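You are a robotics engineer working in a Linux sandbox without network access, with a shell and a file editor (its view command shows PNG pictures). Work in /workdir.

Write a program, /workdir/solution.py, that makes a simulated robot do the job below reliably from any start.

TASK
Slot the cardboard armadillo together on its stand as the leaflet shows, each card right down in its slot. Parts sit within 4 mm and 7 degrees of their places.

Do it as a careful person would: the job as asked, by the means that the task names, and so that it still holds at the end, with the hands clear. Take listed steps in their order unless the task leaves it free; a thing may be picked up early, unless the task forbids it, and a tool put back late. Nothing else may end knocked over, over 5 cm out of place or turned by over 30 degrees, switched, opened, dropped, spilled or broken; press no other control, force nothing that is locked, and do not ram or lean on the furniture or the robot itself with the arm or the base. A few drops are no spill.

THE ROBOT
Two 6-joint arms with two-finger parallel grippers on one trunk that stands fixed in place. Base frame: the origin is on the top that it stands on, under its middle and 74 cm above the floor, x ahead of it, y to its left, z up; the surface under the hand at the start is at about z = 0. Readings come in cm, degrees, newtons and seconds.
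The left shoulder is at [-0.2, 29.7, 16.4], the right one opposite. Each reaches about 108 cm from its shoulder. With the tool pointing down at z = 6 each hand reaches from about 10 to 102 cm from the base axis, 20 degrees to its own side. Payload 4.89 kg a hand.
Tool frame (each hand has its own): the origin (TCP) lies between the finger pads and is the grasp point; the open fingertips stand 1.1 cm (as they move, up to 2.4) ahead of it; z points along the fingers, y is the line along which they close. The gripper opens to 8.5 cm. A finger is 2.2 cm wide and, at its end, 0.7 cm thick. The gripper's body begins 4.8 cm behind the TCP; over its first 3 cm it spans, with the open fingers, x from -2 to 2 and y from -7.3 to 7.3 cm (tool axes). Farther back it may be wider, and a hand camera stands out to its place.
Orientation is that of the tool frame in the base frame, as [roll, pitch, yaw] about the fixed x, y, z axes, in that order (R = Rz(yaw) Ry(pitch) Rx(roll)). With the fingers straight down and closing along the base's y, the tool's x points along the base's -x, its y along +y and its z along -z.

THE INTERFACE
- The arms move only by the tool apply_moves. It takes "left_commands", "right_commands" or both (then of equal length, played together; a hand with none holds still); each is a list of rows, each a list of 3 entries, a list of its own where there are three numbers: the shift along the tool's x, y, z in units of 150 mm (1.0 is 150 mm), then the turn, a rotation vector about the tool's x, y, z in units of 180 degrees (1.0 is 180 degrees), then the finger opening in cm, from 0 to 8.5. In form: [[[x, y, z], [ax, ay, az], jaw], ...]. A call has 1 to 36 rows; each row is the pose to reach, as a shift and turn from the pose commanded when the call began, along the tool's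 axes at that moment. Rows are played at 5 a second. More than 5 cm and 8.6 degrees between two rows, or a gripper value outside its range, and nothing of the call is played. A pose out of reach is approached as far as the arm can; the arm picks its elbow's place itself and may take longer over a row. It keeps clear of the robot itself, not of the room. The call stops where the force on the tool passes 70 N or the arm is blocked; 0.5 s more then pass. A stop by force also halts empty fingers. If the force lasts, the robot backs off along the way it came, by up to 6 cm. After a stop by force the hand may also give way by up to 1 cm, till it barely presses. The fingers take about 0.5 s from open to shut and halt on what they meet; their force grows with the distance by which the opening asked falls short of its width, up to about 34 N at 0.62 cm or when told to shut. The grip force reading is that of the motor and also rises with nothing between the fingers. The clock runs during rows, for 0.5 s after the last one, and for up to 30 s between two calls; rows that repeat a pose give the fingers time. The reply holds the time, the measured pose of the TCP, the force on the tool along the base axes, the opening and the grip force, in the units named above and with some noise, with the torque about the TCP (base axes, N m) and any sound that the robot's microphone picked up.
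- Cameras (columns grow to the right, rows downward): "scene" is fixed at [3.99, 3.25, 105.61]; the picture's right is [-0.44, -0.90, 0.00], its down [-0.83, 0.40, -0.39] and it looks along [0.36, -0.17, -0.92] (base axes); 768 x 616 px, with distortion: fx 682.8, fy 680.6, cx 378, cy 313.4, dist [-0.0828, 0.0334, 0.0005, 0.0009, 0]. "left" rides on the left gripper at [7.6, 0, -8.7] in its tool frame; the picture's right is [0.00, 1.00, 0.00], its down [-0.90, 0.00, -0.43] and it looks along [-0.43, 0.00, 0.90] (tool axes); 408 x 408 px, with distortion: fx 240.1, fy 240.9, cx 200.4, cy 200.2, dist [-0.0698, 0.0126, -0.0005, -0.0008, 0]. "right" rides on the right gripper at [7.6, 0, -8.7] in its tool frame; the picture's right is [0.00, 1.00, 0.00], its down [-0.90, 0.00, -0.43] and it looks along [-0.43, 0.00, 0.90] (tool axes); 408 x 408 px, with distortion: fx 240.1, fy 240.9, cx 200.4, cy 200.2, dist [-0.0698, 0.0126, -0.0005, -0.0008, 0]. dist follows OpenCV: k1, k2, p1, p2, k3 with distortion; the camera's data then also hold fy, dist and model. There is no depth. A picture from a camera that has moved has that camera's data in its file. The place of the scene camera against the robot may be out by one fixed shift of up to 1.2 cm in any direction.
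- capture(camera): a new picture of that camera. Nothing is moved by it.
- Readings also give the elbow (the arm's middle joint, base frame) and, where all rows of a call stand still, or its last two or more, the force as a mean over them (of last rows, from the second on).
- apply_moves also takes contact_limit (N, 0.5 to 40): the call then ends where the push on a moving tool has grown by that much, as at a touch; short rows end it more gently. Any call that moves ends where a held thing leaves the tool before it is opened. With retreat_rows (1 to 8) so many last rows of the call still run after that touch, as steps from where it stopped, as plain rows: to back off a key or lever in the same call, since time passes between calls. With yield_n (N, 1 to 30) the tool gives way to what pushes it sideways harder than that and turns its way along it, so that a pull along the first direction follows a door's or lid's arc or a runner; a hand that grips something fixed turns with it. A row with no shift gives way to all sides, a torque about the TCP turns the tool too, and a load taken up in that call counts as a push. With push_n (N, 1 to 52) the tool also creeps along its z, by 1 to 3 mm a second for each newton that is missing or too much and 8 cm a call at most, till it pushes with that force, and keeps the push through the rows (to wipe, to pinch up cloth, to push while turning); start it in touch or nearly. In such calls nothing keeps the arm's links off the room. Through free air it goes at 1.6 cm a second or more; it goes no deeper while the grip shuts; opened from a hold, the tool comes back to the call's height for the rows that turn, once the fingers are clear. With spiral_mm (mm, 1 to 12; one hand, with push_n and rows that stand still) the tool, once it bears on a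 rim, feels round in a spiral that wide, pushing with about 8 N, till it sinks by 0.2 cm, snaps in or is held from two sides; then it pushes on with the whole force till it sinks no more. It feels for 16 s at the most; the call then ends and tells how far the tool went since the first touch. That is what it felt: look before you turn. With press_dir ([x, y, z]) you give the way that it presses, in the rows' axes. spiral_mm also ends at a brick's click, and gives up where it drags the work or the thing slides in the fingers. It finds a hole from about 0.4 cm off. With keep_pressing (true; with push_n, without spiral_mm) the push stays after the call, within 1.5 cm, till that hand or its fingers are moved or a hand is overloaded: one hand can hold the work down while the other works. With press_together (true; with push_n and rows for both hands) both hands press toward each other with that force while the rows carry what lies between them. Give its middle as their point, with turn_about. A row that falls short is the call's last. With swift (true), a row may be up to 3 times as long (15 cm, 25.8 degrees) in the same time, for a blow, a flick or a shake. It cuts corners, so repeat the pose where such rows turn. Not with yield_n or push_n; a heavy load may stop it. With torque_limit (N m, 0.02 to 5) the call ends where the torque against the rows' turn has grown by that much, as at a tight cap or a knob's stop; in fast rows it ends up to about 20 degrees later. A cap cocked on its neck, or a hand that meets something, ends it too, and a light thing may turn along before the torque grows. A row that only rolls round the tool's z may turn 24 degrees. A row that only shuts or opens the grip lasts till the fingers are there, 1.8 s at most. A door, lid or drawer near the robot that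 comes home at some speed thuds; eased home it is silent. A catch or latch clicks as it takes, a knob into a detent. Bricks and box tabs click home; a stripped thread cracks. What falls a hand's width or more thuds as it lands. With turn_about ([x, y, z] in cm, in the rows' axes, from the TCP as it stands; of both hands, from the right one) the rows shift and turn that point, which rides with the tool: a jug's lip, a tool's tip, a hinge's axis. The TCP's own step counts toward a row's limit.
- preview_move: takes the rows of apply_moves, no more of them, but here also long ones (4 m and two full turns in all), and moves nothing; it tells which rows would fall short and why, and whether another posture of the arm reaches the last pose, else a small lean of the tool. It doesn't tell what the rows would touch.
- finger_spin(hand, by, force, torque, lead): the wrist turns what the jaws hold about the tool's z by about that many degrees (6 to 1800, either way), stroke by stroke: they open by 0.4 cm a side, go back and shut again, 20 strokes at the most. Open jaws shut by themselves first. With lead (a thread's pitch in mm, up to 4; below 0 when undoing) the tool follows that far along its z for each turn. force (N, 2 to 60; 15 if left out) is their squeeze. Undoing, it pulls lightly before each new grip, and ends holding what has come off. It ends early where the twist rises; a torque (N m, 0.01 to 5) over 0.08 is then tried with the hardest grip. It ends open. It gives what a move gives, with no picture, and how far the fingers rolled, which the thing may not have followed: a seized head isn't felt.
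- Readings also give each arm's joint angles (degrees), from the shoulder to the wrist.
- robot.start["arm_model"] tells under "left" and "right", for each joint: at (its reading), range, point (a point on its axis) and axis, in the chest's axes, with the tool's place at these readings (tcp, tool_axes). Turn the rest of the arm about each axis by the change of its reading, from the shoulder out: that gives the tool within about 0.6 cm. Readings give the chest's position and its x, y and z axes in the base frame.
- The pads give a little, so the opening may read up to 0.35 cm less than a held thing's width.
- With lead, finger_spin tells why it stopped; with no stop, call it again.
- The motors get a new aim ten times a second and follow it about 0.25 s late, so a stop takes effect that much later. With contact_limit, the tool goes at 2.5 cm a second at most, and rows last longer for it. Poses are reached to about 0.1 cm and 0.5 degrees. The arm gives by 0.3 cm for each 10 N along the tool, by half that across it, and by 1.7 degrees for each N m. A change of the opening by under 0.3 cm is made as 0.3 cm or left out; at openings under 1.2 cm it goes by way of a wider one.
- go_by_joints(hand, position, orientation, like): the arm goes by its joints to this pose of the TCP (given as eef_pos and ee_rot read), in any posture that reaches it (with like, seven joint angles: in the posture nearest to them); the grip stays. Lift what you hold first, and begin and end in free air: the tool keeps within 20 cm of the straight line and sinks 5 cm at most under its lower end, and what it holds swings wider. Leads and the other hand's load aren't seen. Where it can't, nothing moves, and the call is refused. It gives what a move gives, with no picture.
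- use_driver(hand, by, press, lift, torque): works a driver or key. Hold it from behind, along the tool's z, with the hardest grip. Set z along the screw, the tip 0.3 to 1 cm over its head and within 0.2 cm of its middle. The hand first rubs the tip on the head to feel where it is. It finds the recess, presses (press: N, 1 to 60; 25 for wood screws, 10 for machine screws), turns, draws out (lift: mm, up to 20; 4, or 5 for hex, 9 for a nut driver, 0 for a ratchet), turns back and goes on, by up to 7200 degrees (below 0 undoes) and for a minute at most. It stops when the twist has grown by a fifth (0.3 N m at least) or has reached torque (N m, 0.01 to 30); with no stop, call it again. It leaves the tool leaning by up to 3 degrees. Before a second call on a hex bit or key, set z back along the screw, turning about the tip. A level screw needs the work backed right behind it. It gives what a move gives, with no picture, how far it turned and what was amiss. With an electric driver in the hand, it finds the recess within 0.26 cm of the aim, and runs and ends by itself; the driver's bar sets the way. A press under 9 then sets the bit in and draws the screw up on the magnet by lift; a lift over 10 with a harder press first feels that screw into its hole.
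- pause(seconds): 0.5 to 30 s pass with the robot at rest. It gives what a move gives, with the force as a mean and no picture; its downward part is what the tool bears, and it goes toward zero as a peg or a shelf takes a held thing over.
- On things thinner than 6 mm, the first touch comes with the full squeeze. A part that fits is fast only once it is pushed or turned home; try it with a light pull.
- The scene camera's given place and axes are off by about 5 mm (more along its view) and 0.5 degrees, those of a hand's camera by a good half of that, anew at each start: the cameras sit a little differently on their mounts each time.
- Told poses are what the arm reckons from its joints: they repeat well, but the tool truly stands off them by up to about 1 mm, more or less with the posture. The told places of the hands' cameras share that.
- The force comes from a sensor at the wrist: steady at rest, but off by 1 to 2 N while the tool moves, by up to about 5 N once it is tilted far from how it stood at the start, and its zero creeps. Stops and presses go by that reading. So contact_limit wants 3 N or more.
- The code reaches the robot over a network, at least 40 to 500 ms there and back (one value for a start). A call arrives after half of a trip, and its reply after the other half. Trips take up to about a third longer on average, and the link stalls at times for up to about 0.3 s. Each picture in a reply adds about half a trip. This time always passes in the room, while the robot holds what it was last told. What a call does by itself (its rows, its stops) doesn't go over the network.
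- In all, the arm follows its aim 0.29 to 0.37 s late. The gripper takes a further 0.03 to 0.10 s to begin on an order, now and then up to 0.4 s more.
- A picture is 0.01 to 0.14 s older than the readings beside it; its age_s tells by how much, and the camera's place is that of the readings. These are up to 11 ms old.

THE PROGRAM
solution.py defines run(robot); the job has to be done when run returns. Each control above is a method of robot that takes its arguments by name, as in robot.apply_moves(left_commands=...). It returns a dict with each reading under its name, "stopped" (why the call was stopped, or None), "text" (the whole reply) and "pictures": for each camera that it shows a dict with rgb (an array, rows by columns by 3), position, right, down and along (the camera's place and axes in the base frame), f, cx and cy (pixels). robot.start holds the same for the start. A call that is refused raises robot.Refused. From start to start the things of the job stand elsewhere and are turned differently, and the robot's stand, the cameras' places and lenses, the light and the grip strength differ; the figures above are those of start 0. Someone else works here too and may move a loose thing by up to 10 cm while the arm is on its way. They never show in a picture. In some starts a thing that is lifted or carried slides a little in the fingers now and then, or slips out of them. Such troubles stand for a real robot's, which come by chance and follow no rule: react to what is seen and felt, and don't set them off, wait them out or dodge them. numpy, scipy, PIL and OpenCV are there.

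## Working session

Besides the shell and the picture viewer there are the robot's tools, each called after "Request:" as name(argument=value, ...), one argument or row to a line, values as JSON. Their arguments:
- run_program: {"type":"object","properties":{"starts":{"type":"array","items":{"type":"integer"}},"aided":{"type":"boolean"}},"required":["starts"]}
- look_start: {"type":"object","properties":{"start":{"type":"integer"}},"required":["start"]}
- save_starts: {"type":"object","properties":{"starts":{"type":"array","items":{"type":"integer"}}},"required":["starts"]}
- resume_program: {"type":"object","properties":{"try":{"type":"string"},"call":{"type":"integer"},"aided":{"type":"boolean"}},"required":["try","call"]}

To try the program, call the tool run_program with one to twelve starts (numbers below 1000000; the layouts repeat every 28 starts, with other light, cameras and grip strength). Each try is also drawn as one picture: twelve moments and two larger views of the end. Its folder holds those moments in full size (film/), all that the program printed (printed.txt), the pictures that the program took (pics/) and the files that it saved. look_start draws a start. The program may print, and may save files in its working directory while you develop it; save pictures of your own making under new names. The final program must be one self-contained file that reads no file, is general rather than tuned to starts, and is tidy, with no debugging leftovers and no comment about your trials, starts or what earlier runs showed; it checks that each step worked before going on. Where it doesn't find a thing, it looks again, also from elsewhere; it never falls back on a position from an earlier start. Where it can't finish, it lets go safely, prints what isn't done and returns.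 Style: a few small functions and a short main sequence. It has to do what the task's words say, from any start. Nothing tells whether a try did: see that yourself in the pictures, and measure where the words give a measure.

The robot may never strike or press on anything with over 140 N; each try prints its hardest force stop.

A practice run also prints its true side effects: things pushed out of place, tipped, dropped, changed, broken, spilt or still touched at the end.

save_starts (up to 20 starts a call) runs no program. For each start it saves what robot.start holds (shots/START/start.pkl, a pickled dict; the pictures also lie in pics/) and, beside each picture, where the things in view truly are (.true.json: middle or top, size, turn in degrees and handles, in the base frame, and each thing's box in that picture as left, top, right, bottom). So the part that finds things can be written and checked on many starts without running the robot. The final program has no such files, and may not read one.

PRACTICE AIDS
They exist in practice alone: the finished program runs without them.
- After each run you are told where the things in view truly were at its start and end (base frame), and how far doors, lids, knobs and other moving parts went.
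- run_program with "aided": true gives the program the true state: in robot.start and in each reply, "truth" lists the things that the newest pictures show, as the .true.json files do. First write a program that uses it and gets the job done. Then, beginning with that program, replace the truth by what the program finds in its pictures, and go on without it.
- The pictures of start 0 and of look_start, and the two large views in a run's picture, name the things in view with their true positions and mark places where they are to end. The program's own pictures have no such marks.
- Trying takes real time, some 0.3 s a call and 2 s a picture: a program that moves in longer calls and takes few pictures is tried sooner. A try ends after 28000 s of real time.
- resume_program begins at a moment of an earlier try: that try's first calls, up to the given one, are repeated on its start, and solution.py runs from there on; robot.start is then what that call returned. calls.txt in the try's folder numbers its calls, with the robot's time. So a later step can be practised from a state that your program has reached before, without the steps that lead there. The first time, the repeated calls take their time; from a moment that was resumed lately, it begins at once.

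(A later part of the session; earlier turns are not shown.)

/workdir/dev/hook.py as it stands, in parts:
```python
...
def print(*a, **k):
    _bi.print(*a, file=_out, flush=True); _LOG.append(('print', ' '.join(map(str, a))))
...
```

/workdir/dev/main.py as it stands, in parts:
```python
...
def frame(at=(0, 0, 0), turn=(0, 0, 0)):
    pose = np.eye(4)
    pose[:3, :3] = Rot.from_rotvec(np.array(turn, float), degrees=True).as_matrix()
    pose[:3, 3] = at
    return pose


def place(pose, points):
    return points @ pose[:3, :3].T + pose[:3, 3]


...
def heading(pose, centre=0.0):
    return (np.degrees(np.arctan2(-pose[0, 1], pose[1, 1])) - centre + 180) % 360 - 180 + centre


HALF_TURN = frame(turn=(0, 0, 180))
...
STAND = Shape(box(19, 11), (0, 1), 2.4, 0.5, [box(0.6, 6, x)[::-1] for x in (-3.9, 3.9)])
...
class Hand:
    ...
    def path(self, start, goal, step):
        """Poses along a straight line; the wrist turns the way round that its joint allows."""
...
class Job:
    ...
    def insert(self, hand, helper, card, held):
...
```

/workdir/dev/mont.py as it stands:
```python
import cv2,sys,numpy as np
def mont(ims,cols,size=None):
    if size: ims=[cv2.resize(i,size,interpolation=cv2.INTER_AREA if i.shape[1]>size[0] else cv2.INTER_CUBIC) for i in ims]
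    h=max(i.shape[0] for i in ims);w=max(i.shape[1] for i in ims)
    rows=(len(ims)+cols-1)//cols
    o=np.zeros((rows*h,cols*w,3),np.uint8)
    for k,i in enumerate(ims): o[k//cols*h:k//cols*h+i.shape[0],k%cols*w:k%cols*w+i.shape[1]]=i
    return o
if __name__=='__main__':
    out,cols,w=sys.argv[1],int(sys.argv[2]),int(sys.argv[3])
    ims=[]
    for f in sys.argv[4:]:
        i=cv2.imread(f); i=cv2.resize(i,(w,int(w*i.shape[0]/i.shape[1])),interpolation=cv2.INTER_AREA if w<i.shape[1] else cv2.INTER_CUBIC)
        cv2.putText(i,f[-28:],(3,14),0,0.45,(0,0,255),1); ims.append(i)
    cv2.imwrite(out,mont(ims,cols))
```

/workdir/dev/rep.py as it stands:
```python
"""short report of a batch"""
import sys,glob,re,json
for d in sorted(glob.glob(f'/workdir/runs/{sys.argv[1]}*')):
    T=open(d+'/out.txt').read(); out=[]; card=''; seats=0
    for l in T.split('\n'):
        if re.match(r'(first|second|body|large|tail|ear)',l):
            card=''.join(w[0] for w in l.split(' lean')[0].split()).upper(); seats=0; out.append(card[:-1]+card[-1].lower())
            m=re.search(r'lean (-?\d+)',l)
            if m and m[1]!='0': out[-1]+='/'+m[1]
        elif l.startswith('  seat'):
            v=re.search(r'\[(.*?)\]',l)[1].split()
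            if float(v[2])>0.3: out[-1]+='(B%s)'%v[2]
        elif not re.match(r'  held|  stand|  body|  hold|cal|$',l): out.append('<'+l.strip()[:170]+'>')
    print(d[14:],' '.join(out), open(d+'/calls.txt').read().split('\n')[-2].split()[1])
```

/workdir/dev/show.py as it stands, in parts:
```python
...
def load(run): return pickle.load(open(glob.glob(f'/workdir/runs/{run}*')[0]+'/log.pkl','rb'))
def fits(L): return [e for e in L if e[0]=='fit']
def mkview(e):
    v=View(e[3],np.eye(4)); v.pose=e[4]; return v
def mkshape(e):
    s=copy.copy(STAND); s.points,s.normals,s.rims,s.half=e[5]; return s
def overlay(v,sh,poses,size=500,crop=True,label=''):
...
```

```bash
cd /workdir && cat > dev/t_leg.py <<'E'
import sys; sys.path.insert(0,'/workdir/dev')
from show import *
def tool(r,h): return frame(r[h+'_eef_pos'],Rot.from_euler('xyz',r[h+'_ee_rot'],degrees=True).as_rotvec(degrees=True))
for d in sorted(glob.glob(f'/workdir/runs/{sys.argv[1]}*')):
    L=pickle.load(open(d+'/log.pkl','rb')); print(d[14:]); S=None; k=0
    for i,e in enumerate(L):
        if e[0]=='print' and e[1].startswith('body card'): break
        if e[0]=='fit' and e[2]=='locate' and len(e[5][0])==len(STAND.points): S=e[7][0]; new=True
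        if e[0]=='call' and e[1]=='apply_moves' and 'contact_limit' in e[2] and 'insert' in e[4]:
            r=e[3]; T={t['name']:t for t in r['truth']}
            st=T['slotted stand']; St=frame((*st['centre'][:2],1.2),(0,0,st['yaw']))
            if (inv(St)@S)[0,0]<0: St=St@HALF_TURN
            t=tool(r,'left')
            legs=[x for n,x in T.items() if 'leg' in n]
            lg=min(legs,key=lambda x:norm(np.array(x['centre'])-t[:3,3]))
            if new: D=inv(St)@S; print('  stand est-true',D[:2,3],'%.2f'%heading(D), st); new=False
            print('     leg in true stand',place(inv(St),np.array(lg['centre'])),'yaw',lg['yaw'],'tcp',(inv(St)@t)[:3,3], 'in est',(inv(S)@t)[:3,3], {k:v for k,v in lg.items() if k not in('name','centre','yaw','size','box')})
E
python3 dev/t_leg.py 017_start0;python3 dev/t_leg.py 017_start3; python3 dev/t_leg.py 017_start4;python3 dev/t_leg.py 017_start5
```

```text
017_start0
  stand est-true [ 0.   -0.31] -0.29 {'name': 'slotted stand', 'centre': [36.2, -6.2, 1.2], 'size': [19.0, 11.0, 2.4], 'yaw': 159.0, 'tilt': 0, 'foot_top_z': [0.0, 2.4]}
     leg in true stand [ 3.84 -0.24  4.5 ] yaw 158.0 tcp [ 3.91 -0.11  7.82] in est [3.91 0.22 7.82] {'tilt': 0, 'foot_top_z': [2.3, 9.1]}
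     leg in true stand [ 3.97 -0.3   4.5 ] yaw 159.0 tcp [ 3.96 -0.09  7.87] in est [3.96 0.24 7.87] {'tilt': 0, 'foot_top_z': [2.3, 9.1]}
     leg in true stand [ 3.75 -0.28  4.6 ] yaw 159.0 tcp [ 3.83 -0.17  7.96] in est [3.83 0.16 7.96] {'tilt': 1, 'foot_top_z': [2.4, 9.2]}
     leg in true stand [ 3.82 -0.46  4.6 ] yaw 158.0 tcp [ 3.9  -0.27  7.99] in est [3.9  0.05 7.99] {'tilt': 1, 'foot_top_z': [2.4, 9.2]}
     leg in true stand [3.86 0.05 4.3 ] yaw 158.0 tcp [3.87 0.16 7.65] in est [3.91 0.33 7.65] {'tilt': 0, 'foot_top_z': [2.1, 8.9]}
     leg in true stand [ 3.94 -0.13  4.5 ] yaw 159.0 tcp [ 3.98 -0.04  7.88] in est [4.01 0.12 7.88] {'tilt': 1, 'foot_top_z': [2.3, 9.1]}
     leg in true stand [ 3.71 -0.12  4.6 ] yaw 158.0 tcp [3.76 0.   7.97] in est [3.8  0.17 7.97] {'tilt': 1, 'foot_top_z': [2.4, 9.2]}
017_start3
  stand est-true [ 0.12 -0.23] -0.48 {'name': 'slotted stand', 'centre': [35.7, -17.6, 1.2], 'size': [19.0, 11.0, 2.4], 'yaw': -160.0, 'tilt': 0, 'foot_top_z': [0.0, 2.4]}
     leg in true stand [ 3.95 -0.27  4.6 ] yaw -160.0 tcp [ 3.97 -0.26  7.99] in est [3.85 0.   7.99] {'tilt': 0, 'foot_top_z': [2.4, 9.2]}
     leg in true stand [ 4.04 -0.3   4.6 ] yaw -160.0 tcp [ 4.   -0.24  8.  ] in est [3.88 0.02 8.  ] {'tilt': 1, 'foot_top_z': [2.4, 9.2]}
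     leg in true stand [ 3.95 -0.27  4.6 ] yaw -160.0 tcp [ 3.93 -0.25  7.97] in est [3.82 0.02 7.97] {'tilt': 0, 'foot_top_z': [2.4, 9.2]}
     leg in true stand [ 4.01 -0.39  4.6 ] yaw -161.0 tcp [ 4.02 -0.31  7.99] in est [ 3.9  -0.05  7.99] {'tilt': 0, 'foot_top_z': [2.4, 9.2]}
     leg in true stand [ 3.89 -0.14  4.4 ] yaw -160.0 tcp [ 3.97 -0.08  7.8 ] in est [3.85 0.18 7.8 ] {'tilt': 0, 'foot_top_z': [2.2, 9.0]}
     leg in true stand [ 4.08 -0.21  4.6 ] yaw -160.0 tcp [ 4.12 -0.14  7.99] in est [4.   0.13 7.99] {'tilt': 0, 'foot_top_z': [2.4, 9.2]}
     leg in true stand [ 3.82 -0.33  4.6 ] yaw -161.0 tcp [ 3.86 -0.24  7.98] in est [3.75 0.03 7.98] {'tilt': 1, 'foot_top_z': [2.3, 9.2]}
017_start4
  stand est-true [-0.12  0.19] -0.33 {'name': 'slotted stand', 'centre': [29.6, -2.1, 1.2], 'size': [19.0, 11.0, 2.4], 'yaw': 96.0, 'tilt': 0, 'foot_top_z': [0.0, 2.4]}
     leg in true stand [3.83 0.1  4.4 ] yaw -84.0 tcp [ 3.82 -0.1   7.87] in est [ 3.94 -0.27  7.87] {'tilt': 0, 'foot_top_z': [2.2, 9.0]}
     leg in true stand [3.93 0.09 4.5 ] yaw -84.0 tcp [ 3.87 -0.07  7.89] in est [ 3.9  -0.22  7.89] {'tilt': 0, 'foot_top_z': [2.2, 9.1]}
     leg in true stand [3.93 0.09 4.5 ] yaw -84.0 tcp [ 3.96 -0.09  7.88] in est [ 3.98 -0.25  7.88] {'tilt': 0, 'foot_top_z': [2.3, 9.1]}
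     leg in true stand [3.95 0.29 4.6 ] yaw -84.0 tcp [3.88 0.08 8.04] in est [ 3.9  -0.07  8.04] {'tilt': 0, 'foot_top_z': [2.4, 9.2]}
     leg in true stand [ 3.92 -0.01  3.2 ] yaw -84.0 tcp [ 3.9  -0.22  6.63] in est [ 3.93 -0.28  6.63] {'tilt': 0, 'foot_top_z': [1.0, 7.8]}
  stand est-true [-0.03  0.2 ] 0.03 {'name': 'slotted stand', 'centre': [29.7, -2.0, 1.2], 'size': [19.0, 11.0, 2.4], 'yaw': 96.0, 'tilt': 0, 'foot_top_z': [0.0, 2.4]}
     leg in true stand [ 3.92 -0.01  3.2 ] yaw -84.0 tcp [-3.89 -0.02  7.83] in est [-3.86 -0.22  7.83] {'tilt': 0, 'foot_top_z': [1.0, 7.8]}
     leg in true stand [ 3.92 -0.01  3.2 ] yaw -84.0 tcp [-3.9  -0.02  7.84] in est [-3.87 -0.22  7.84] {'tilt': 0, 'foot_top_z': [1.0, 7.8]}
     leg in true stand [ 3.92 -0.01  3.2 ] yaw -84.0 tcp [-3.84  0.03  7.88] in est [-3.81 -0.16  7.88] {'tilt': 0, 'foot_top_z': [1.0, 7.8]}
     leg in true stand [ 3.92 -0.01  3.2 ] yaw -84.0 tcp [-3.85  0.1   8.09] in est [-3.82 -0.09  8.09] {'tilt': 0, 'foot_top_z': [1.0, 7.8]}
     leg in true stand [ 3.92 -0.01  3.2 ] yaw -84.0 tcp [-3.85  0.    8.07] in est [-3.82 -0.19  8.07] {'tilt': 0, 'foot_top_z': [1.0, 7.8]}
     leg in true stand [3.82 0.   3.2 ] yaw -84.0 tcp [-3.97  0.08  8.09] in est [-3.94 -0.12  8.09] {'tilt': 0, 'foot_top_z': [1.0, 7.8]}
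     leg in true stand [3.82 0.   3.2 ] yaw -84.0 tcp [-3.81  0.07  8.1 ] in est [-3.68 -0.14  8.1 ] {'tilt': 0, 'foot_top_z': [1.0, 7.8]}
017_start5
  stand est-true [ 0.12 -0.02] -0.54 {'name': 'slotted stand', 'centre': [41.9, -0.7, 1.2], 'size': [19.0, 11.0, 2.4], 'yaw': -33.0, 'tilt': 0, 'foot_top_z': [0.0, 2.4]}
     leg in true stand [ 3.97 -0.05  3.2 ] yaw 147.0 tcp [ 3.97 -0.04  6.64] in est [3.86 0.01 6.64] {'tilt': 0, 'foot_top_z': [1.0, 7.8]}
  stand est-true [ 0.07 -0.04] -0.49 {'name': 'slotted stand', 'centre': [42.0, -0.7, 1.2], 'size': [19.0, 11.0, 2.4], 'yaw': -33.0, 'tilt': 0, 'foot_top_z': [0.0, 2.4]}
     leg in true stand [ 3.88 -0.1   3.2 ] yaw 147.0 tcp [-3.83  0.    6.58] in est [-3.9   0.01  6.58] {'tilt': 0, 'foot_top_z': [1.0, 7.8]}
```

```bash
cd /workdir && python3 dev/show.py 017_start0 list; python3 dev/show.py 017_start3 list;  python3 dev/show.py 017_start4 list; python3 - <<'E'
import sys; sys.path.insert(0,'/workdir/dev')
from show import *
ims=[]
for run in ('017_start0','017_start3','017_start4'):
    F=fits(load(run)); 
    i=[i for i,e in enumerate(F) if e[2]=='locate' and len(e[5][0])==len(STAND.points)]
    print(i)
    e=F[i[2]]
    ims.append(overlay(mkview(e),mkshape(e),[e[6],e[7][0]],640,True,run))
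cv2.imwrite('view/a.png',mont(ims,3))
E
```

```text
0:loca/98=0.60 1:loca/172=0.78 2:loca/96=0.82 3:loca/172=1.00 4:cali/172=0.89 5:cali/172=1.00 6:cali/172=1.00 7:cali/172=1.00 8:cali/172=0.98 9:cali/172=1.00 10:cali/172=0.92 11:cali/172=0.97 12:cali/172=0.87 13:cali/172=1.00 14:cali/172=0.95 15:cali/172=0.99 16:cali/172=0.87 17:cali/172=0.97 18:loca/98=0.56 19:insp/61=0.89 20:insp/126=0.87 21:loca/172=0.69
0:loca/98=0.84 1:loca/172=0.67 2:loca/96=0.90 3:loca/172=0.94 4:cali/172=0.89 5:cali/172=0.92 6:cali/172=1.00 7:cali/172=1.00 8:cali/172=0.89 9:cali/172=1.00 10:cali/172=0.83 11:cali/172=1.00 12:cali/172=0.88 13:cali/172=0.99 14:cali/172=0.84 15:cali/172=1.00 16:cali/172=0.84 17:cali/172=0.99 18:loca/98=0.57 19:insp/61=0.90 20:insp/126=0.83 21:loca/172=0.74
0:loca/98=0.63 1:loca/172=0.94 2:loca/96=0.94 3:loca/172=0.96 4:cali/172=0.89 5:cali/172=0.84 6:cali/172=0.93 7:cali/172=0.77 8:cali/172=1.00 9:cali/172=0.91 10:cali/172=0.97 11:cali/172=0.86 12:cali/172=1.00 13:cali/172=1.00 14:cali/172=0.97 15:cali/172=0.83 16:cali/172=0.98 17:cali/172=0.74 18:loca/98=0.52 19:insp/61=0.90 20:insp/126=0.86 21:loca/172=0.72 22:loca/98=0.44 23:insp/61=0.85 24:insp/126=0.86 25:loca/172=0.71
[1, 3, 21]
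[1, 3, 21]
[1, 3, 21, 25]
```

View /workdir/view/a.png

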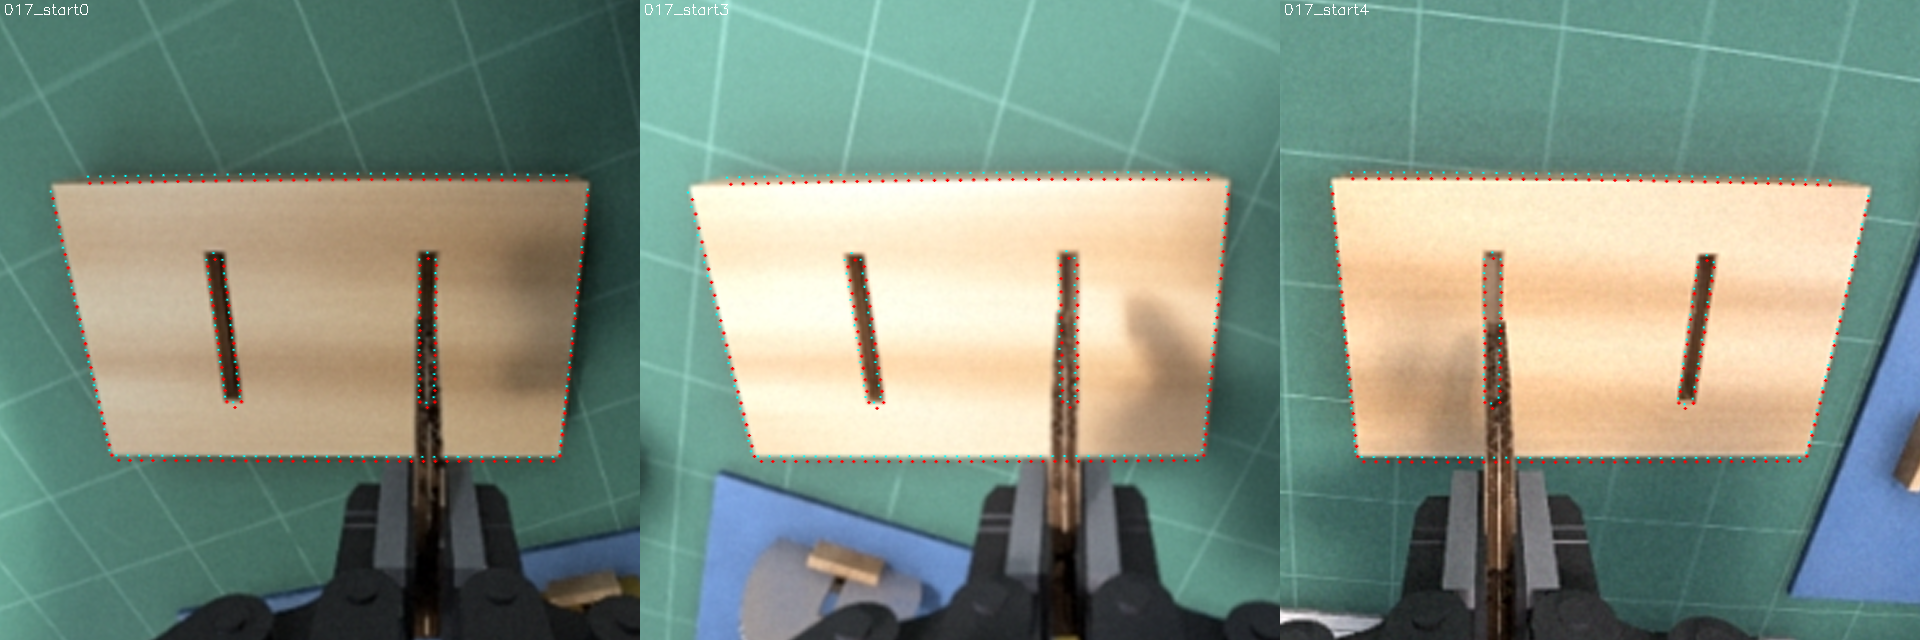

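```bash
cd /workdir && python3 dev/rep.py 017; python3 dev/slides.py 017; grep -n -A6 "large silver" runs/017_start19/out.txt | cut -c1-260 | head -20
```

```text
017_start0 FLCl(B1.36)(B1.41)(B1.5)(B1.53)(B1.19)(B1.42)(B1.51) <not done: first leg card> 161.5
017_start10 FLCl SLCl(B1.46) BCl LSBr(B1.15) FLGBr SLGBr FSSBl <NOTE ['pick', 'fit'] left hand out of reach, approached as far as the arm can: row 4 (row 4: the arm would meet the other arm; short by 1.1 cm and 0.0 degrees)> <SHORT left [ 33.5 -33.3  27. ] time: 387.9> <left_eef_pos: [33.47, -33.27, 25.86]> <left_ee_rot: [180.0, 0.0, -178.4]> <left_contact_force: [-0.1, 0.2, 0.2]> <left_torque: [-0.03, -0.03, -0.02]> <left_gripper_width: 0.52> <left_grasp_force: 39> SSSBr FSGBl <NOTE ['pick', 'fit'] left hand out of reach, approached as far as the arm can: row 5 (row 5: joint 3 at its end (1 is at the shoulder); short by 0.6 cm and 0.0 degrees)> <SHORT left [ 47.3 -33.   27. ] time: 516.0> <left_eef_pos: [47.26, -32.81, 26.34]> <left_ee_rot: [-179.6, 0.0, -178.9]> <left_contact_force: [0.3, -0.2, 0.6]> <left_torque: [0.02, 0.01, 0.0]> <left_gripper_width: 0.52> <left_grasp_force: 39.3>(B1.41)(B1.52)(B1.69) SSGBr TRr(B0.8)(B0.71)(B0.74)(B0.71) ECl 805.8
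017_start13 FLCl(B1.27)(B1.19) SLCl(B1.09) BCl LSBr FLGBr SLGBr FSSBl SSSBr(B3.67)(B1.41)(B1.53) FSGBl SSGBr TRl(B0.91)(B0.81)(B0.82) ECr/-15(B0.46)(B0.57)(B0.31)(B0.38)(B0.39)(B0.55) 815.2
017_start16 FLCl(B1.23)(B1.22)(B1.5)(B1.34) SLCl(B1.21)(B1.2)(B1.18)(B1.18) BCl LSBr/-15 FLGBr <NOTE ['pick', 'fit'] right hand out of reach, approached as far as the arm can: row 6 (row 6: the arm would meet the robot's body; short by 3.3 cm and 0.0 degrees)> <SHORT right [ 23.1 -42.7  25.3] time: 333.6> <left_eef_pos: [42.2, 43.97, 34.1]> <left_ee_rot: [179.9, -0.1, -180.0]> <left_contact_force: [-0.1, 0.3, 0.0]> <left_torque: [-0.09, -0.04, -0.02]> <left_gripper_width: 8.5> <left_grasp_force: 0.1> <l> SLGBr/-15 FSSBl/-35(B3.34)(B3.32)(B3.31)(B3.28)(B3.39)(B3.36)(B3.43) <not done: first small silver band> 460.1
017_start19 FLCl(B1.33)(B1.15) SLCl BCl LSBr <STOP stopped in row 5 (right hand): the held thing left the tool; the commanded pose is now the measured one> <NOTE ['pick', 'fit'] stopped in row 5 (right hand): the held thing left the tool; the commanded pose is now the measured one> FLGBr SLGBr/-15 FSSBl(B1.32)(B1.34)(B1.26) SSSBr(B1.41) FSGBl(B1.51)(B1.62)(B1.72) SSGBr(B1.36) TRl(B1.02)(B1.15) ECr/-15(B1.37)(B1.34)(B1.29)(B1.3)(B1.28) 877.9
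017_start21 FLCl(B1.33)(B1.33)(B1.32)(B1.46) SLCl(B1.32)(B1.43)(B1.35)(B1.43)(B1.19)(B1.41)(B1.33) <not done: second leg card> 211.1
017_start3 FLCl(B1.47)(B1.48)(B1.45)(B1.47)(B1.28)(B1.47)(B1.46) <not done: first leg card> 156.4
017_start4 FLCl(B1.28)(B1.3)(B1.29)(B1.45) SLCl(B1.28)(B1.29)(B1.33)(B1.54)(B1.52)(B1.54)(B1.55) <not done: second leg card> 225.9
017_start5 FLCl SLCl BCl LSBr FLGBr SLGBr FSSBl SSSBr(B1.47) FSGBl SSGBr TRl(B0.91)(B0.99)(B0.89) ECr 738.2
017_start7 FLCl(B1.25)(B1.19)(B1.21)(B1.4)(B1.1)(B1.44)(B1.08) <not done: first leg card> 132.6
017_start0
017_start10
017_start13
017_start16
   217 small silver band SLID [-2.59  0.01 -0.63] t=392 ['move', 'pick', 'fit']
017_start19
   118 large silver band LOST ['move', 'pick', 'fit']
   185 small silver band SLID [-0.06  0.03  0.26] t=395 ['move', 'inspect', 'fit']
   254 small gold band SLID [-0.39  0.03  1.53] t=546 ['move', 'pick', 'fit']
017_start21
017_start3
017_start4
   105 leg card SLID [0.82 0.05 0.94] t=204 ['move', 'settle', 'insert']
017_start5
017_start7
17:large silver band right lean 0 w 0.53
18-   STOP stopped in row 5 (right hand): the held thing left the tool; the commanded pose is now the measured one
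19-   NOTE ['pick', 'fit'] stopped in row 5 (right hand): the held thing left the tool; the commanded pose is now the measured one
20-  held pads 0.70 [ 0.09 -0.02] score 0.11 share 0.21 [ 0.74 -1.61] -9.5
21-  stand [-0.01  0.05] -0.01
22-  body right share 0.79 [ 0.   -0.02] 0.19
23-  seat 2 [-0.05  0.   -0.42] F [1.2 0.4 0.6] False
```

```bash
cd /workdir && cat > dev/track.py <<'E'
"""track.py RUN 'name part' from to : truth of a thing over calls"""
import sys; sys.path.insert(0,'/workdir/dev')
from show import *
L=load(sys.argv[1]); n=0
for e in L:
    if e[0]=='print' and int(sys.argv[3])<=n<=int(sys.argv[4]): print('     |',e[1][:150])
    if e[0]!='call': continue
    n+=1; r=e[3]
    if not int(sys.argv[3])<=n<=int(sys.argv[4]) or 'time' not in r: continue
    h=sys.argv[5] if len(sys.argv)>5 else 'right'
    T=[t for t in r.get('truth',[]) if sys.argv[2] in t['name']]
    print(n,e[1][:5],e[4][1:3],'t%.1f'%r['time'],r[h+'_eef_pos'],'w',r[h+'_gripper_width'],r[h+'_grasp_force'],'F',r[h+'_contact_force'],*[(t['centre'],t['yaw'],t['tilt']) for t in T],'STOP' if r.get('stopped') else '')
E
python3 - <<'E'
import sys; sys.path.insert(0,'/workdir/dev')
from show import *
L=load('017_start19'); n=0
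for e in L:
    if e[0]=='call': n+=1
    if e[0]=='print' and 'lean' in e[1]: print(n,e[1])
print([t['name'] for t in L[0][1]['truth']])
E
```

```text
41 first leg card left lean 0 w 0.53
74 second leg card left lean 0 w 0.53
97 body card left lean 0 w 0.53
117 large silver band right lean 0 w 0.53
139 first large gold band right lean 0 w 0.53
162 second large gold band right lean -15 w 0.53
182 first small silver band left lean 0 w 0.53
222 second small silver band right lean 0 w 0.53
253 first small gold band left lean 0 w 0.53
297 second small gold band right lean 0 w 0.53
331 tail ring left lean 0 w 0.53
369 ear card right lean -15 w 0.53
['slotted stand', 'leg card', 'leg card', 'small gold band', 'small silver band', 'large gold band', 'large silver band', 'large gold band', 'small silver band', 'small gold band', 'ear card', 'black tail ring', 'long body card', 'armadillo leaflet', 'body board', 'band board']
```

```bash
cd /workdir && python3 dev/track.py 017_start19 'large silver' 114 122 | cut -c1-250; python3 dev/track.py 017_start19 'small gold' 251 257 left| cut -c1-280;  python3 dev/track.py 017_start16 'small silver' 212 219 left| cut -c1-280; python3 dev/track.py 017_start4 'leg' 101 107 left| cut -c1-280; tail -12 runs/017_start19/printed.txt | cut -c1-600
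```

```text
115 apply ['pick', 'fit'] t235.4 [27.45, -31.04, 14.06] w 1.99 0.0 F [0.2, -0.8, 0.8] ([25.6, -31.1, 5.0], -93.0, 0) 
116 apply ['pick', 'fit'] t238.5 [27.46, -31.14, 8.99] w 1.99 0.1 F [0.0, -0.4, 0.3] ([25.6, -31.1, 5.0], -93.0, 0) 
117 apply ['pick', 'fit'] t240.3 [27.46, -31.14, 9.0] w 0.53 36.9 F [0.4, -0.9, 0.5] ([25.6, -31.1, 5.0], -93.0, 0) 
     | large silver band right lean 0 w 0.53
118 apply ['pick', 'fit'] t242.3 [27.42, -31.13, 11.93] w 0.0 29.9 F [0.1, 0.2, 0.5] ([26.5, -31.1, 5.0], -94.0, 0) STOP
     |    STOP stopped in row 5 (right hand): the held thing left the tool; the commanded pose is now the measured one
     |    NOTE ['pick', 'fit'] stopped in row 5 (right hand): the held thing left the tool; the commanded pose is now the measured one
119 apply ['pick', 'fit'] t244.3 [27.41, -31.11, 26.99] w 0.0 29.7 F [0.5, 0.1, -0.2] ([26.5, -31.1, 5.0], -94.0, 0) 
120 apply ['inspect', 'fit'] t247.2 [38.13, -21.03, 27.01] w 0.0 29.8 F [-0.4, -1.7, -0.7] ([26.5, -31.1, 5.0], -94.0, 0) 
121 apply ['inspect', 'fit'] t251.6 [38.12, -21.05, 27.01] w 0.0 29.3 F [0.1, -1.6, -0.6] ([26.5, -31.1, 5.0], -94.0, 0) 
251 apply ['pick', 'fit'] t539.5 [41.89, -22.31, 11.99] w 1.99 0.0 F [0.1, 0.2, -0.1] ([40.2, -22.3, 3.7], -94.0, 0) ([39.9, -27.1, 3.7], -94.0, 0) 
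252 apply ['pick', 'fit'] t542.7 [41.91, -22.33, 7.05] w 1.99 0.1 F [0.6, -0.2, 0.5] ([40.2, -22.3, 3.7], -94.0, 0) ([39.9, -27.1, 3.7], -94.0, 0) 
253 apply ['pick', 'fit'] t544.4 [41.91, -22.34, 7.06] w 0.53 36.4 F [0.3, -0.4, 0.4] ([40.2, -22.2, 3.7], -94.0, 0) ([39.9, -27.1, 3.7], -93.0, 0) 
     | first small gold band left lean 0 w 0.53
254 apply ['pick', 'fit'] t546.2 [41.91, -22.33, 9.99] w 0.53 36.4 F [-0.2, 0.0, -0.2] ([40.6, -22.2, 5.1], -93.0, 1) ([39.9, -27.0, 3.7], -93.0, 0) 
255 apply ['pick', 'fit'] t548.4 [41.91, -22.26, 27.0] w 0.53 36.4 F [0.3, 0.1, -0.7] ([40.6, -22.1, 22.1], -94.0, 1) ([39.9, -27.0, 3.7], -93.0, 0) 
256 apply ['inspect', 'fit'] t551.7 [38.02, 21.0, 26.94] w 0.53 36.0 F [0.3, 0.3, -0.2] ([35.6, 19.9, 22.7], -125.0, 28) ([39.9, -27.0, 3.7], -93.0, 0) 
257 apply ['inspect', 'fit'] t556.1 [38.04, 21.01, 26.94] w 0.53 36.5 F [0.3, 0.4, -0.5] ([35.7, 19.9, 22.7], -125.0, 28) ([39.9, -27.0, 3.7], -93.0, 0) 
213 apply ['pick', 'fit'] t383.7 [23.87, -28.2, 12.61] w 1.99 0.1 F [0.5, 1.7, -0.8] ([20.9, -33.2, 4.4], -88.0, 0) ([20.7, -28.4, 4.4], -88.0, 0) 
214 apply ['pick', 'fit'] t386.7 [23.77, -28.17, 7.59] w 1.99 0.0 F [0.9, 1.5, -0.1] ([20.9, -33.2, 4.4], -88.0, 0) ([20.7, -28.4, 4.4], -88.0, 0) 
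215 apply ['pick', 'fit'] t388.2 [23.77, -28.17, 7.6] w 0.53 34.2 F [0.5, 1.3, 0.2] ([20.9, -33.1, 4.4], -88.0, 0) ([20.7, -28.3, 4.4], -88.0, 0) 
     | first small silver band left lean -35 w 0.53
216 apply ['pick', 'fit'] t389.8 [23.87, -28.16, 10.49] w 0.53 34.9 F [1.0, 1.6, -1.2] ([20.9, -33.1, 4.4], -88.0, 0) ([20.8, -28.3, 7.3], -88.0, 0) 
217 apply ['pick', 'fit'] t391.7 [23.79, -28.24, 27.06] w 0.53 34.9 F [0.8, 1.6, -1.5] ([20.9, -33.1, 4.4], -88.0, 0) ([23.2, -28.3, 22.9], -88.0, 59) 
218 apply ['inspect', 'fit'] t395.3 [38.01, 21.05, 27.16] w 0.53 34.8 F [1.4, 0.8, -0.5] ([20.9, -33.1, 4.4], -88.0, 0) ([38.6, 18.5, 23.8], -125.0, 93) 
219 apply ['inspect', 'fit'] t399.2 [38.03, 21.04, 27.18] w 0.53 34.6 F [1.1, 0.6, -0.5] ([20.9, -33.1, 4.4], -88.0, 0) ([38.6, 18.5, 23.9], -125.0, 93) 
101 apply ['settle', 'insert'] t198.1 [29.32, 1.8, 9.24] w 0.52 25.3 F [0.4, 0.1, 0.1] ([29.5, 1.8, 5.9], -84.0, 0) ([30.1, -5.9, 4.4], -84.0, 0) 
102 apply ['settle', 'insert'] t199.6 [29.31, 1.8, 9.29] w 0.52 25.6 F [-0.1, 0.3, 0.1] ([29.5, 1.8, 5.9], -84.0, 0) ([30.1, -5.9, 4.4], -84.0, 0) 
103 apply ['settle', 'insert'] t201.2 [29.4, 1.84, 9.25] w 0.52 24.9 F [-0.3, 0.0, 0.2] ([29.6, 1.8, 5.9], -84.0, 1) ([30.1, -5.9, 4.4], -84.0, 0) 
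104 apply ['insert', 'fit'] t202.7 [29.33, 1.82, 9.08] w 0.52 24.8 F [-0.7, -0.4, 0.2] ([29.5, 1.8, 5.7], -84.0, 1) ([30.1, -5.9, 4.4], -84.0, 0) STOP
     |   seat 3 [-0.06 -0.04  1.33] F [-0.4 -0.4  0. ] True
105 apply ['settle', 'insert'] t204.3 [29.5, 1.88, 9.32] w 0.52 24.4 F [0.1, -0.3, 1.0] ([28.9, 1.8, 5.0], -84.0, 15) ([30.1, -5.9, 4.4], -84.0, 0) 
106 apply ['settle', 'insert'] t205.8 [29.39, 1.84, 9.29] w 0.52 24.6 F [0.2, -0.2, 0.9] ([28.8, 1.8, 5.0], -84.0, 15) ([30.1, -5.9, 4.4], -84.0, 0) 
107 apply ['insert', 'fit'] t207.2 [29.4, 1.84, 9.29] w 0.52 25.0 F [-0.4, 0.0, 1.3] ([28.8, 1.8, 5.0], -84.0, 15) ([30.1, -5.9, 4.4], -84.0, 0) STOP
     |   seat 1 [ 0.07 -0.02  1.54] F [-0.6  0.2  0.4] True
```

View /workdir/runs/017_start19/film.png

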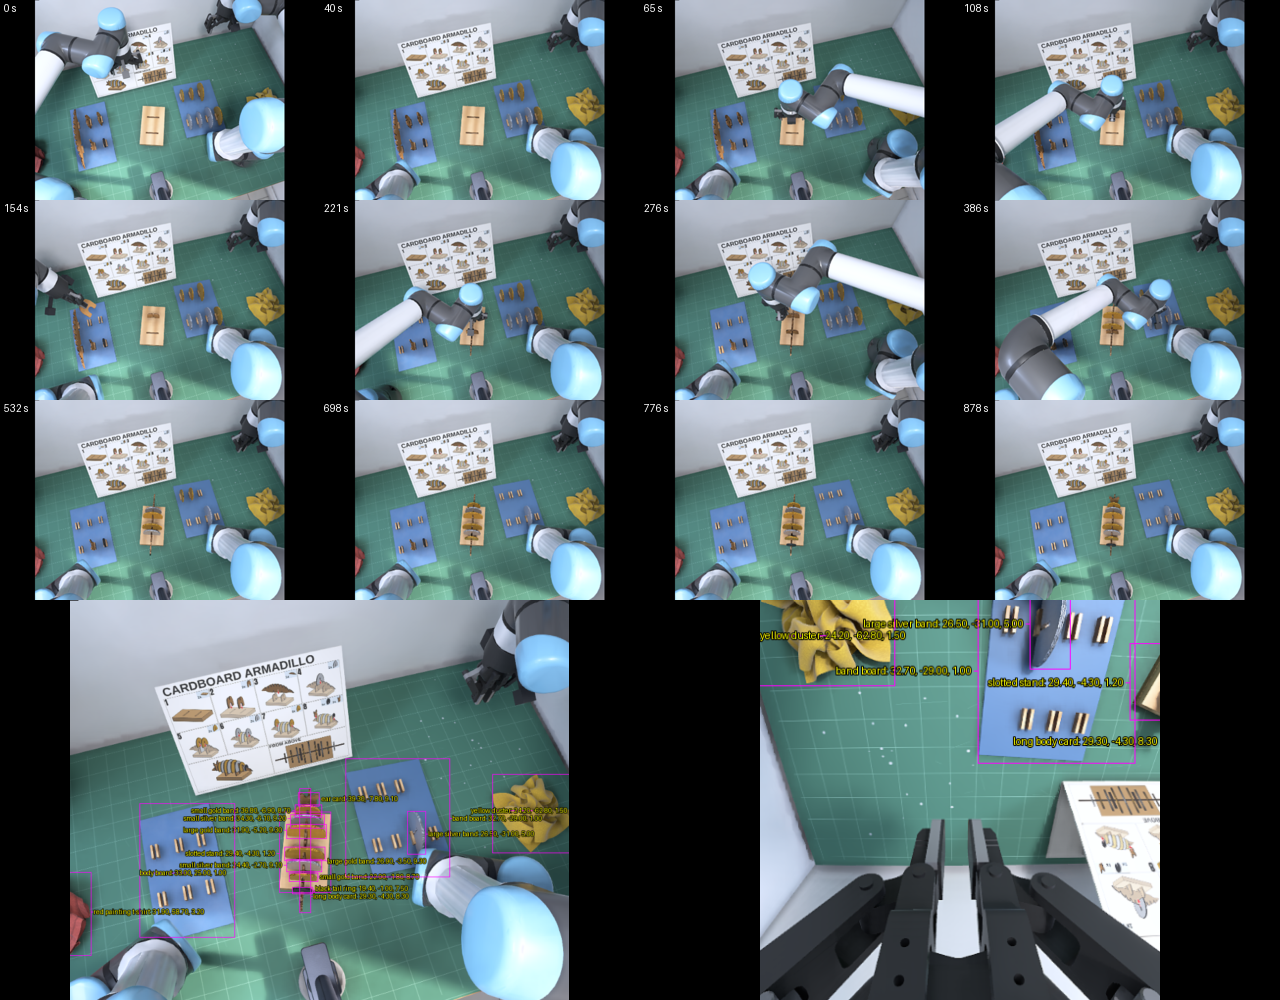

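```bash
cd /workdir && cat > dev/t_band.py <<'E'
import sys; sys.path.insert(0,'/workdir/dev')
from show import *
def tool(r,h): return frame(r[h+'_eef_pos'],Rot.from_euler('xyz',r[h+'_ee_rot'],degrees=True).as_rotvec(degrees=True))
for d in sorted(glob.glob(f'/workdir/runs/{sys.argv[1]}*')):
    L=pickle.load(open(d+'/log.pkl','rb')); print(d[14:]); S=None; on=False; B=None
    for i,e in enumerate(L):
        if e[0]=='print' and 'lean' in e[1]: name=e[1]; on=any(w in name for w in('small','tail','ear')); k=0; h='left' if 'left' in name else 'right'; on and print(' ',name)
        if e[0]=='fit' and e[2]=='locate' and len(e[5][0])==len(STAND.points): S=e[7][0]
        if e[0]=='fit' and e[2]=='sight': B=e[7][0]
        if on and e[0]=='call' and e[1]=='apply_moves' and 'contact_limit' in e[2] and e[4][1]=='insert':
            r=e[3]; T={t['name']:t for t in r['truth']}
            st=T['slotted stand']; St=frame((*st['centre'][:2],1.2),(0,0,st['yaw']))
            if (inv(St)@B)[0,0]<0: St=St@HALF_TURN
            t=tool(r,h)
            lg=min([x for x in r['truth'] if min(x['size'])==0.5 and 'body' not in x['name'] and 'leg' not in x['name']],key=lambda x:norm(np.array(x['centre'])-t[:3,3]-(0,0,-3)))
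            b=T['long body card']
            nx=next(x[1] for x in L[i:] if x[0]=='print')
            print('     card',place(inv(St),np.array(lg['centre'])),lg['tilt'],'body',place(inv(St),np.array(b['centre'])),b['tilt'],'Sest',(inv(St)@S)[:2,3],'Best',(inv(St)@B)[:2,3],nx[8:30])
E
python3 dev/t_band.py 017_start1 | grep -v start16 | cut -c1-170
```

```text
017_start10
  first small silver band left lean 0 w 0.52
     card [5.14 0.01 7.9 ] 0 body [-0.16  0.12  7.1 ] 0 Sest [-0.08  0.14] Best [-0.08  0.16]  [0.01 0.   0.08] F [-
  second small silver band right lean 0 w 0.52
     card [-5.22  0.05  7.9 ] 0 body [-0.08  0.06  7.1 ] 0 Sest [-0.09  0.06] Best [-0.09  0.06]  [ 0.01  0.03 -0.27] F
  first small gold band left lean 0 w 0.52
     card [7.78 0.02 8.8 ] 0 body [-0.16  0.12  7.2 ] 0 Sest [-0.11  0.13] Best [-0.11  0.17]  [0.05 0.04 1.41] F [ 
     card [7.92 0.04 8.9 ] 0 body [-0.08  0.06  7.1 ] 0 Sest [-0.11  0.13] Best [-0.11  0.17]  [0.03 0.19 1.52] F [0
     card [7.56 0.06 9.1 ] 0 body [-0.16  0.12  7.1 ] 0 Sest [-0.11  0.13] Best [-0.11  0.17]  [ 0.   -0.17  1.69] F
     card [ 7.74 -0.2   7.5 ] 0 body [-0.14 -0.02  7.1 ] 0 Sest [-0.11  0.13] Best [-0.11  0.17]  [ 0.25 -0.01  0.07] F
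  second small gold band right lean 0 w 0.52
     card [-7.8   0.12  7.5 ] 1 body [-0.14 -0.02  7.1 ] 0 Sest [-0.1   0.06] Best [-0.1   0.11]  [0.01 0.04 0.03] F [-
  tail ring right lean 0 w 0.52
     card [-10.44   0.1    7.2 ] 0 body [-0.08  0.06  7.2 ] 0 Sest [-0.05  0.07] Best [-0.05  0.1 ]  [ 0.02 -0.04  0.8 ] F
     card [-10.22   0.06   7.1 ] 1 body [0.14 0.02 7.2 ] 0 Sest [-0.05  0.07] Best [-0.05  0.1 ]  [0.03 0.2  0.71] F [1
     card [-10.52   0.16   7.1 ] 1 body [-0.08  0.06  7.2 ] 0 Sest [-0.05  0.07] Best [-0.05  0.1 ]  [-0.03 -0.11  0.74] F
     card [-10.42  -0.04   7.1 ] 1 body [-0.   0.   7.2] 0 Sest [-0.05  0.07] Best [-0.05  0.1 ]  [0.21 0.   0.71] F [-
     card [-10.32   0.26   6.2 ] 1 body [0.06 0.08 7.1 ] 1 Sest [0.03 0.01] Best [0.03 0.04]  [-0.16  0.01 -0.13] F
  ear card left lean 0 w 0.52
     card [10.5  -0.02  7.9 ] 0 body [-0.08  0.06  7.1 ] 0 Sest [-0.01  0.05] Best [-0.01  0.21]  [0.06 0.05 0.04] F [0
017_start13
  first small silver band left lean 0 w 0.53
     card [-5.28 -0.11  7.9 ] 0 body [-0.09 -0.03  7.1 ] 0 Sest [-0.03  0.  ] Best [-0.03 -0.07]  [-0.03  0.01 -0.11] F
  second small silver band right lean 0 w 0.53
     card [ 5.19  0.08 11.6 ] 0 body [-0.13  0.06  7.2 ] 0 Sest [0.05 0.  ] Best [0.05 0.04]  [-0.01  0.02  3.67] F
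     card [5.06 0.14 9.3 ] 1 body [-0.13  0.06  7.3 ] 1 Sest [0.05 0.  ] Best [0.05 0.04]  [0.03 0.1  1.41] F [-
     card [5.28 0.11 9.5 ] 1 body [-0.13  0.06  7.2 ] 1 Sest [0.05 0.  ] Best [0.05 0.04]  [-0.   -0.12  1.53] F
     card [5.12 0.27 8.  ] 1 body [-0.16  0.15  7.1 ] 1 Sest [0.05 0.  ] Best [0.05 0.04]  [0.15 0.01 0.01] F [ 
  first small gold band left lean 0 w 0.53
     card [-7.81 -0.18  7.5 ] 2 body [-0.09 -0.03  7.1 ] 0 Sest [-0.04  0.03] Best [-0.04  0.01]  [-0.01  0.02  0.07] F
  second small gold band right lean 0 w 0.53
     card [7.84 0.09 7.5 ] 1 body [-0.13  0.06  7.1 ] 0 Sest [0.07 0.03] Best [ 0.07 -0.01]  [ 0.03 -0.01  0.11] F
  tail ring left lean 0 w 0.53
     card [-10.41  -0.06   7.2 ] 1 body [0.  0.  7.1] 0 Sest [0.07 0.03] Best [ 0.07 -0.06]  [-0.   -0.08  0.91] F
     card [-10.15  -0.18   7.1 ] 2 body [ 0.22 -0.03  7.3 ] 0 Sest [0.07 0.03] Best [ 0.07 -0.06]  [0.   0.18 0.81] F [ 
     card [-10.41  -0.06   7.1 ] 1 body [0.  0.  7.2] 0 Sest [0.07 0.03] Best [ 0.07 -0.06]  [-0.02 -0.08  0.82] F
     card [-10.34  -0.25   6.2 ] 2 body [ 0.03 -0.09  7.1 ] 1 Sest [0.07 0.03] Best [ 0.07 -0.06]  [ 0.12  0.   -0.01] F
  ear card right lean -15 w 0.53
     card [12.78 -0.03  8.3 ] 0 body [-0.19 -0.07  7.1 ] 0 Sest [ 2.4  -0.01] Best [ 2.4  -0.04]  [ 0.03 -0.09  0.46] F
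     card [12.56 -0.    8.4 ] 0 body [-0.19 -0.07  7.1 ] 0 Sest [ 2.4  -0.01] Best [ 2.4  -0.04]  [0.05 0.18 0.57] F [ 
     card [12.91 -0.09  8.1 ] 0 body [-0.19 -0.07  7.1 ] 1 Sest [ 2.4  -0.01] Best [ 2.4  -0.04]  [ 0.01 -0.2   0.31] F
     card [12.81  0.19  8.2 ] 0 body [-0.09 -0.03  7.2 ] 1 Sest [ 2.4  -0.01] Best [ 2.4  -0.04]  [ 0.24 -0.08  0.38] F
     card [12.76 -0.25  8.2 ] 0 body [-0.15 -0.16  7.2 ] 1 Sest [ 2.4  -0.01] Best [ 2.4  -0.04]  [-0.21 -0.09  0.39] F
     card [12.47 -0.04  8.4 ] 1 body [-0.09 -0.03  7.2 ] 1 Sest [ 2.4  -0.01] Best [ 2.4  -0.04]  [0.02 0.28 0.55] F [ 
     card [13.1  -0.02  7.9 ] 0 body [-0.09 -0.03  7.2 ] 2 Sest [ 2.4  -0.01] Best [ 2.4  -0.04]  [ 0.05 -0.36  0.06] F
  first small silver band left lean -35 w 0.53
     card [ 5.18 -0.85 11.8 ] 75 body [-0.1   0.03  7.1 ] 0 Sest [0.05 0.02] Best [0.05 0.03]  [ 0.02 -0.01  3.34] F
     card [ 5.37 -0.91 11.8 ] 75 body [0.  0.  7.1] 0 Sest [0.05 0.02] Best [0.05 0.03]  [0.06 0.14 3.32] F [3
     card [ 5.08 -0.82 11.8 ] 76 body [-0.1   0.03  7.1 ] 0 Sest [0.05 0.02] Best [0.05 0.03]  [ 0.01 -0.11  3.31] F
     card [ 5.21 -1.07 11.8 ] 75 body [-0.12 -0.07  7.1 ] 0 Sest [0.05 0.02] Best [0.05 0.03]  [0.23 0.05 3.28] F [ 
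     card [ 5.24 -0.66 11.9 ] 75 body [-0.07  0.12  7.1 ] 0 Sest [0.05 0.02] Best [0.05 0.03]  [-0.19  0.01  3.39] F
     card [ 5.49 -0.84 11.9 ] 76 body [ 0.1  -0.03  7.1 ] 0 Sest [0.05 0.02] Best [0.05 0.03]  [0.03 0.38 3.36] F [3
     card [ 4.96 -0.89 11.9 ] 75 body [-0.22 -0.04  7.1 ] 0 Sest [0.05 0.02] Best [0.05 0.03]  [ 0.02 -0.34  3.43] F
017_start19
  first small silver band left lean 0 w 0.53
     card [-5.15 -0.08  9.2 ] 0 body [ 0.03 -0.09  7.3 ] 1 Sest [ 0.03 -0.03] Best [ 0.03 -0.09]  [0.02 0.08 1.32] F [ 
     card [-5.06 -0.05  9.2 ] 0 body [ 0.03 -0.09  7.3 ] 0 Sest [ 0.03 -0.03] Best [ 0.03 -0.09]  [0.02 0.18 1.34] F [ 
     card [-5.28 -0.02  9.1 ] 0 body [-0.19 -0.07  7.3 ] 0 Sest [ 0.03 -0.03] Best [ 0.03 -0.09]  [ 0.   -0.08  1.26] F
     card [-5.22 -0.21  8.  ] 1 body [-0.06 -0.13  7.1 ] 1 Sest [ 0.03 -0.03] Best [ 0.03 -0.09]  [ 0.13 -0.05  0.06] F
  second small silver band right lean 0 w 0.53
     card [5.28 0.02 9.3 ] 0 body [-0.03  0.09  7.2 ] 0 Sest [0.07 0.02] Best [0.07 0.09]  [0.   0.05 1.41] F [ 
     card [ 5.19 -0.01  7.9 ] 0 body [-0.13  0.06  7.1 ] 0 Sest [0.07 0.02] Best [0.07 0.09]  [-0.04  0.12  0.08] F
  first small gold band left lean 0 w 0.53
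     card [-7.72 -0.01  8.9 ] 0 body [-0.  -0.   7.2] 0 Sest [ 0.06 -0.08] Best [ 0.06 -0.03]  [0.08 0.06 1.51] F [-
     card [-7.62  0.02  9.  ] 1 body [-0.  -0.   7.1] 0 Sest [ 0.06 -0.08] Best [ 0.06 -0.03]  [-0.02  0.22  1.62] F
     card [-7.94  0.02  9.1 ] 0 body [-0.  -0.   7.1] 0 Sest [ 0.06 -0.08] Best [ 0.06 -0.03]  [-0.   -0.15  1.72] F
     card [-7.65 -0.2   7.5 ] 1 body [ 0.03 -0.09  7.1 ] 0 Sest [ 0.06 -0.08] Best [ 0.06 -0.03]  [0.2  0.03 0.12] F [-
  second small gold band right lean 0 w 0.53
     card [ 7.94 -0.02  8.8 ] 1 body [-0.  -0.   7.3] 1 Sest [0.09 0.  ] Best [ 0.09 -0.01]  [-0.01 -0.    1.36] F
     card [7.81 0.05 7.5 ] 1 body [-0.09 -0.03  7.1 ] 0 Sest [0.09 0.  ] Best [ 0.09 -0.01]  [0.05 0.12 0.07] F [-
  tail ring left lean 0 w 0.53
     card [-10.34  -0.07   7.2 ] 1 body [ 0.03 -0.09  7.1 ] 0 Sest [ 0.1  -0.06] Best [ 0.1  -0.15]  [-0.03 -0.09  1.02] F
     card [-10.12  -0.1    7.4 ] 1 body [ 0.13 -0.06  7.1 ] 0 Sest [ 0.1  -0.06] Best [ 0.1  -0.15]  [0.02 0.15 1.15] F [ 
     card [-10.34  -0.07   6.2 ] 1 body [ 0.03 -0.09  7.1 ] 0 Sest [ 0.1  -0.06] Best [ 0.1  -0.15]  [ 0.02 -0.1   0.03] F
  ear card right lean -15 w 0.53
     card [11.01 -0.02  9.2 ] 0 body [-0.09 -0.03  7.1 ] 0 Sest [ 0.48 -0.01] Best [0.48 0.09]  [ 0.01 -0.03  1.37] F
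     card [10.78  0.01  9.2 ] 0 body [-0.09 -0.03  7.1 ] 0 Sest [ 0.48 -0.01] Best [0.48 0.09]  [0.02 0.17 1.34] F [-
     card [11.13 -0.08  9.2 ] 0 body [-0.  -0.   7.1] 1 Sest [ 0.48 -0.01] Best [0.48 0.09]  [-0.02 -0.16  1.29] F
     card [10.94  0.17  9.2 ] 0 body [-0.  -0.   7.1] 1 Sest [ 0.48 -0.01] Best [0.48 0.09]  [0.2  0.01 1.3 ] F [-
     card [10.98 -0.24  9.1 ] 0 body [ 0.03 -0.09  7.2 ] 1 Sest [ 0.48 -0.01] Best [0.48 0.09]  [-0.16 -0.04  1.28] F
     card [10.69 -0.02  7.8 ] 0 body [ 0.03 -0.09  7.2 ] 1 Sest [ 0.48 -0.01] Best [0.48 0.09]  [ 0.02  0.29 -0.12] F
```

```bash
cd /workdir && python3 - <<'E'
import sys; sys.path.insert(0,'/workdir/dev')
from show import *
ims=[]
for run in ('017_start13','017_start19'):
    F=fits(load(run)); 
    i=[i for i,e in enumerate(F) if e[2]=='locate' and len(e[5][0])==len(STAND.points)]
    for k in (4,8,-7,-3,-2,-1):
        e=F[i[k]]
        ims.append(overlay(mkview(e),mkshape(e),[e[6],e[7][0]],408,False,run+' %d %.2f'%(k,e[7][1])))
cv2.imwrite('view/a.png',mont(ims,4))
E
```

```text
(no output)
```

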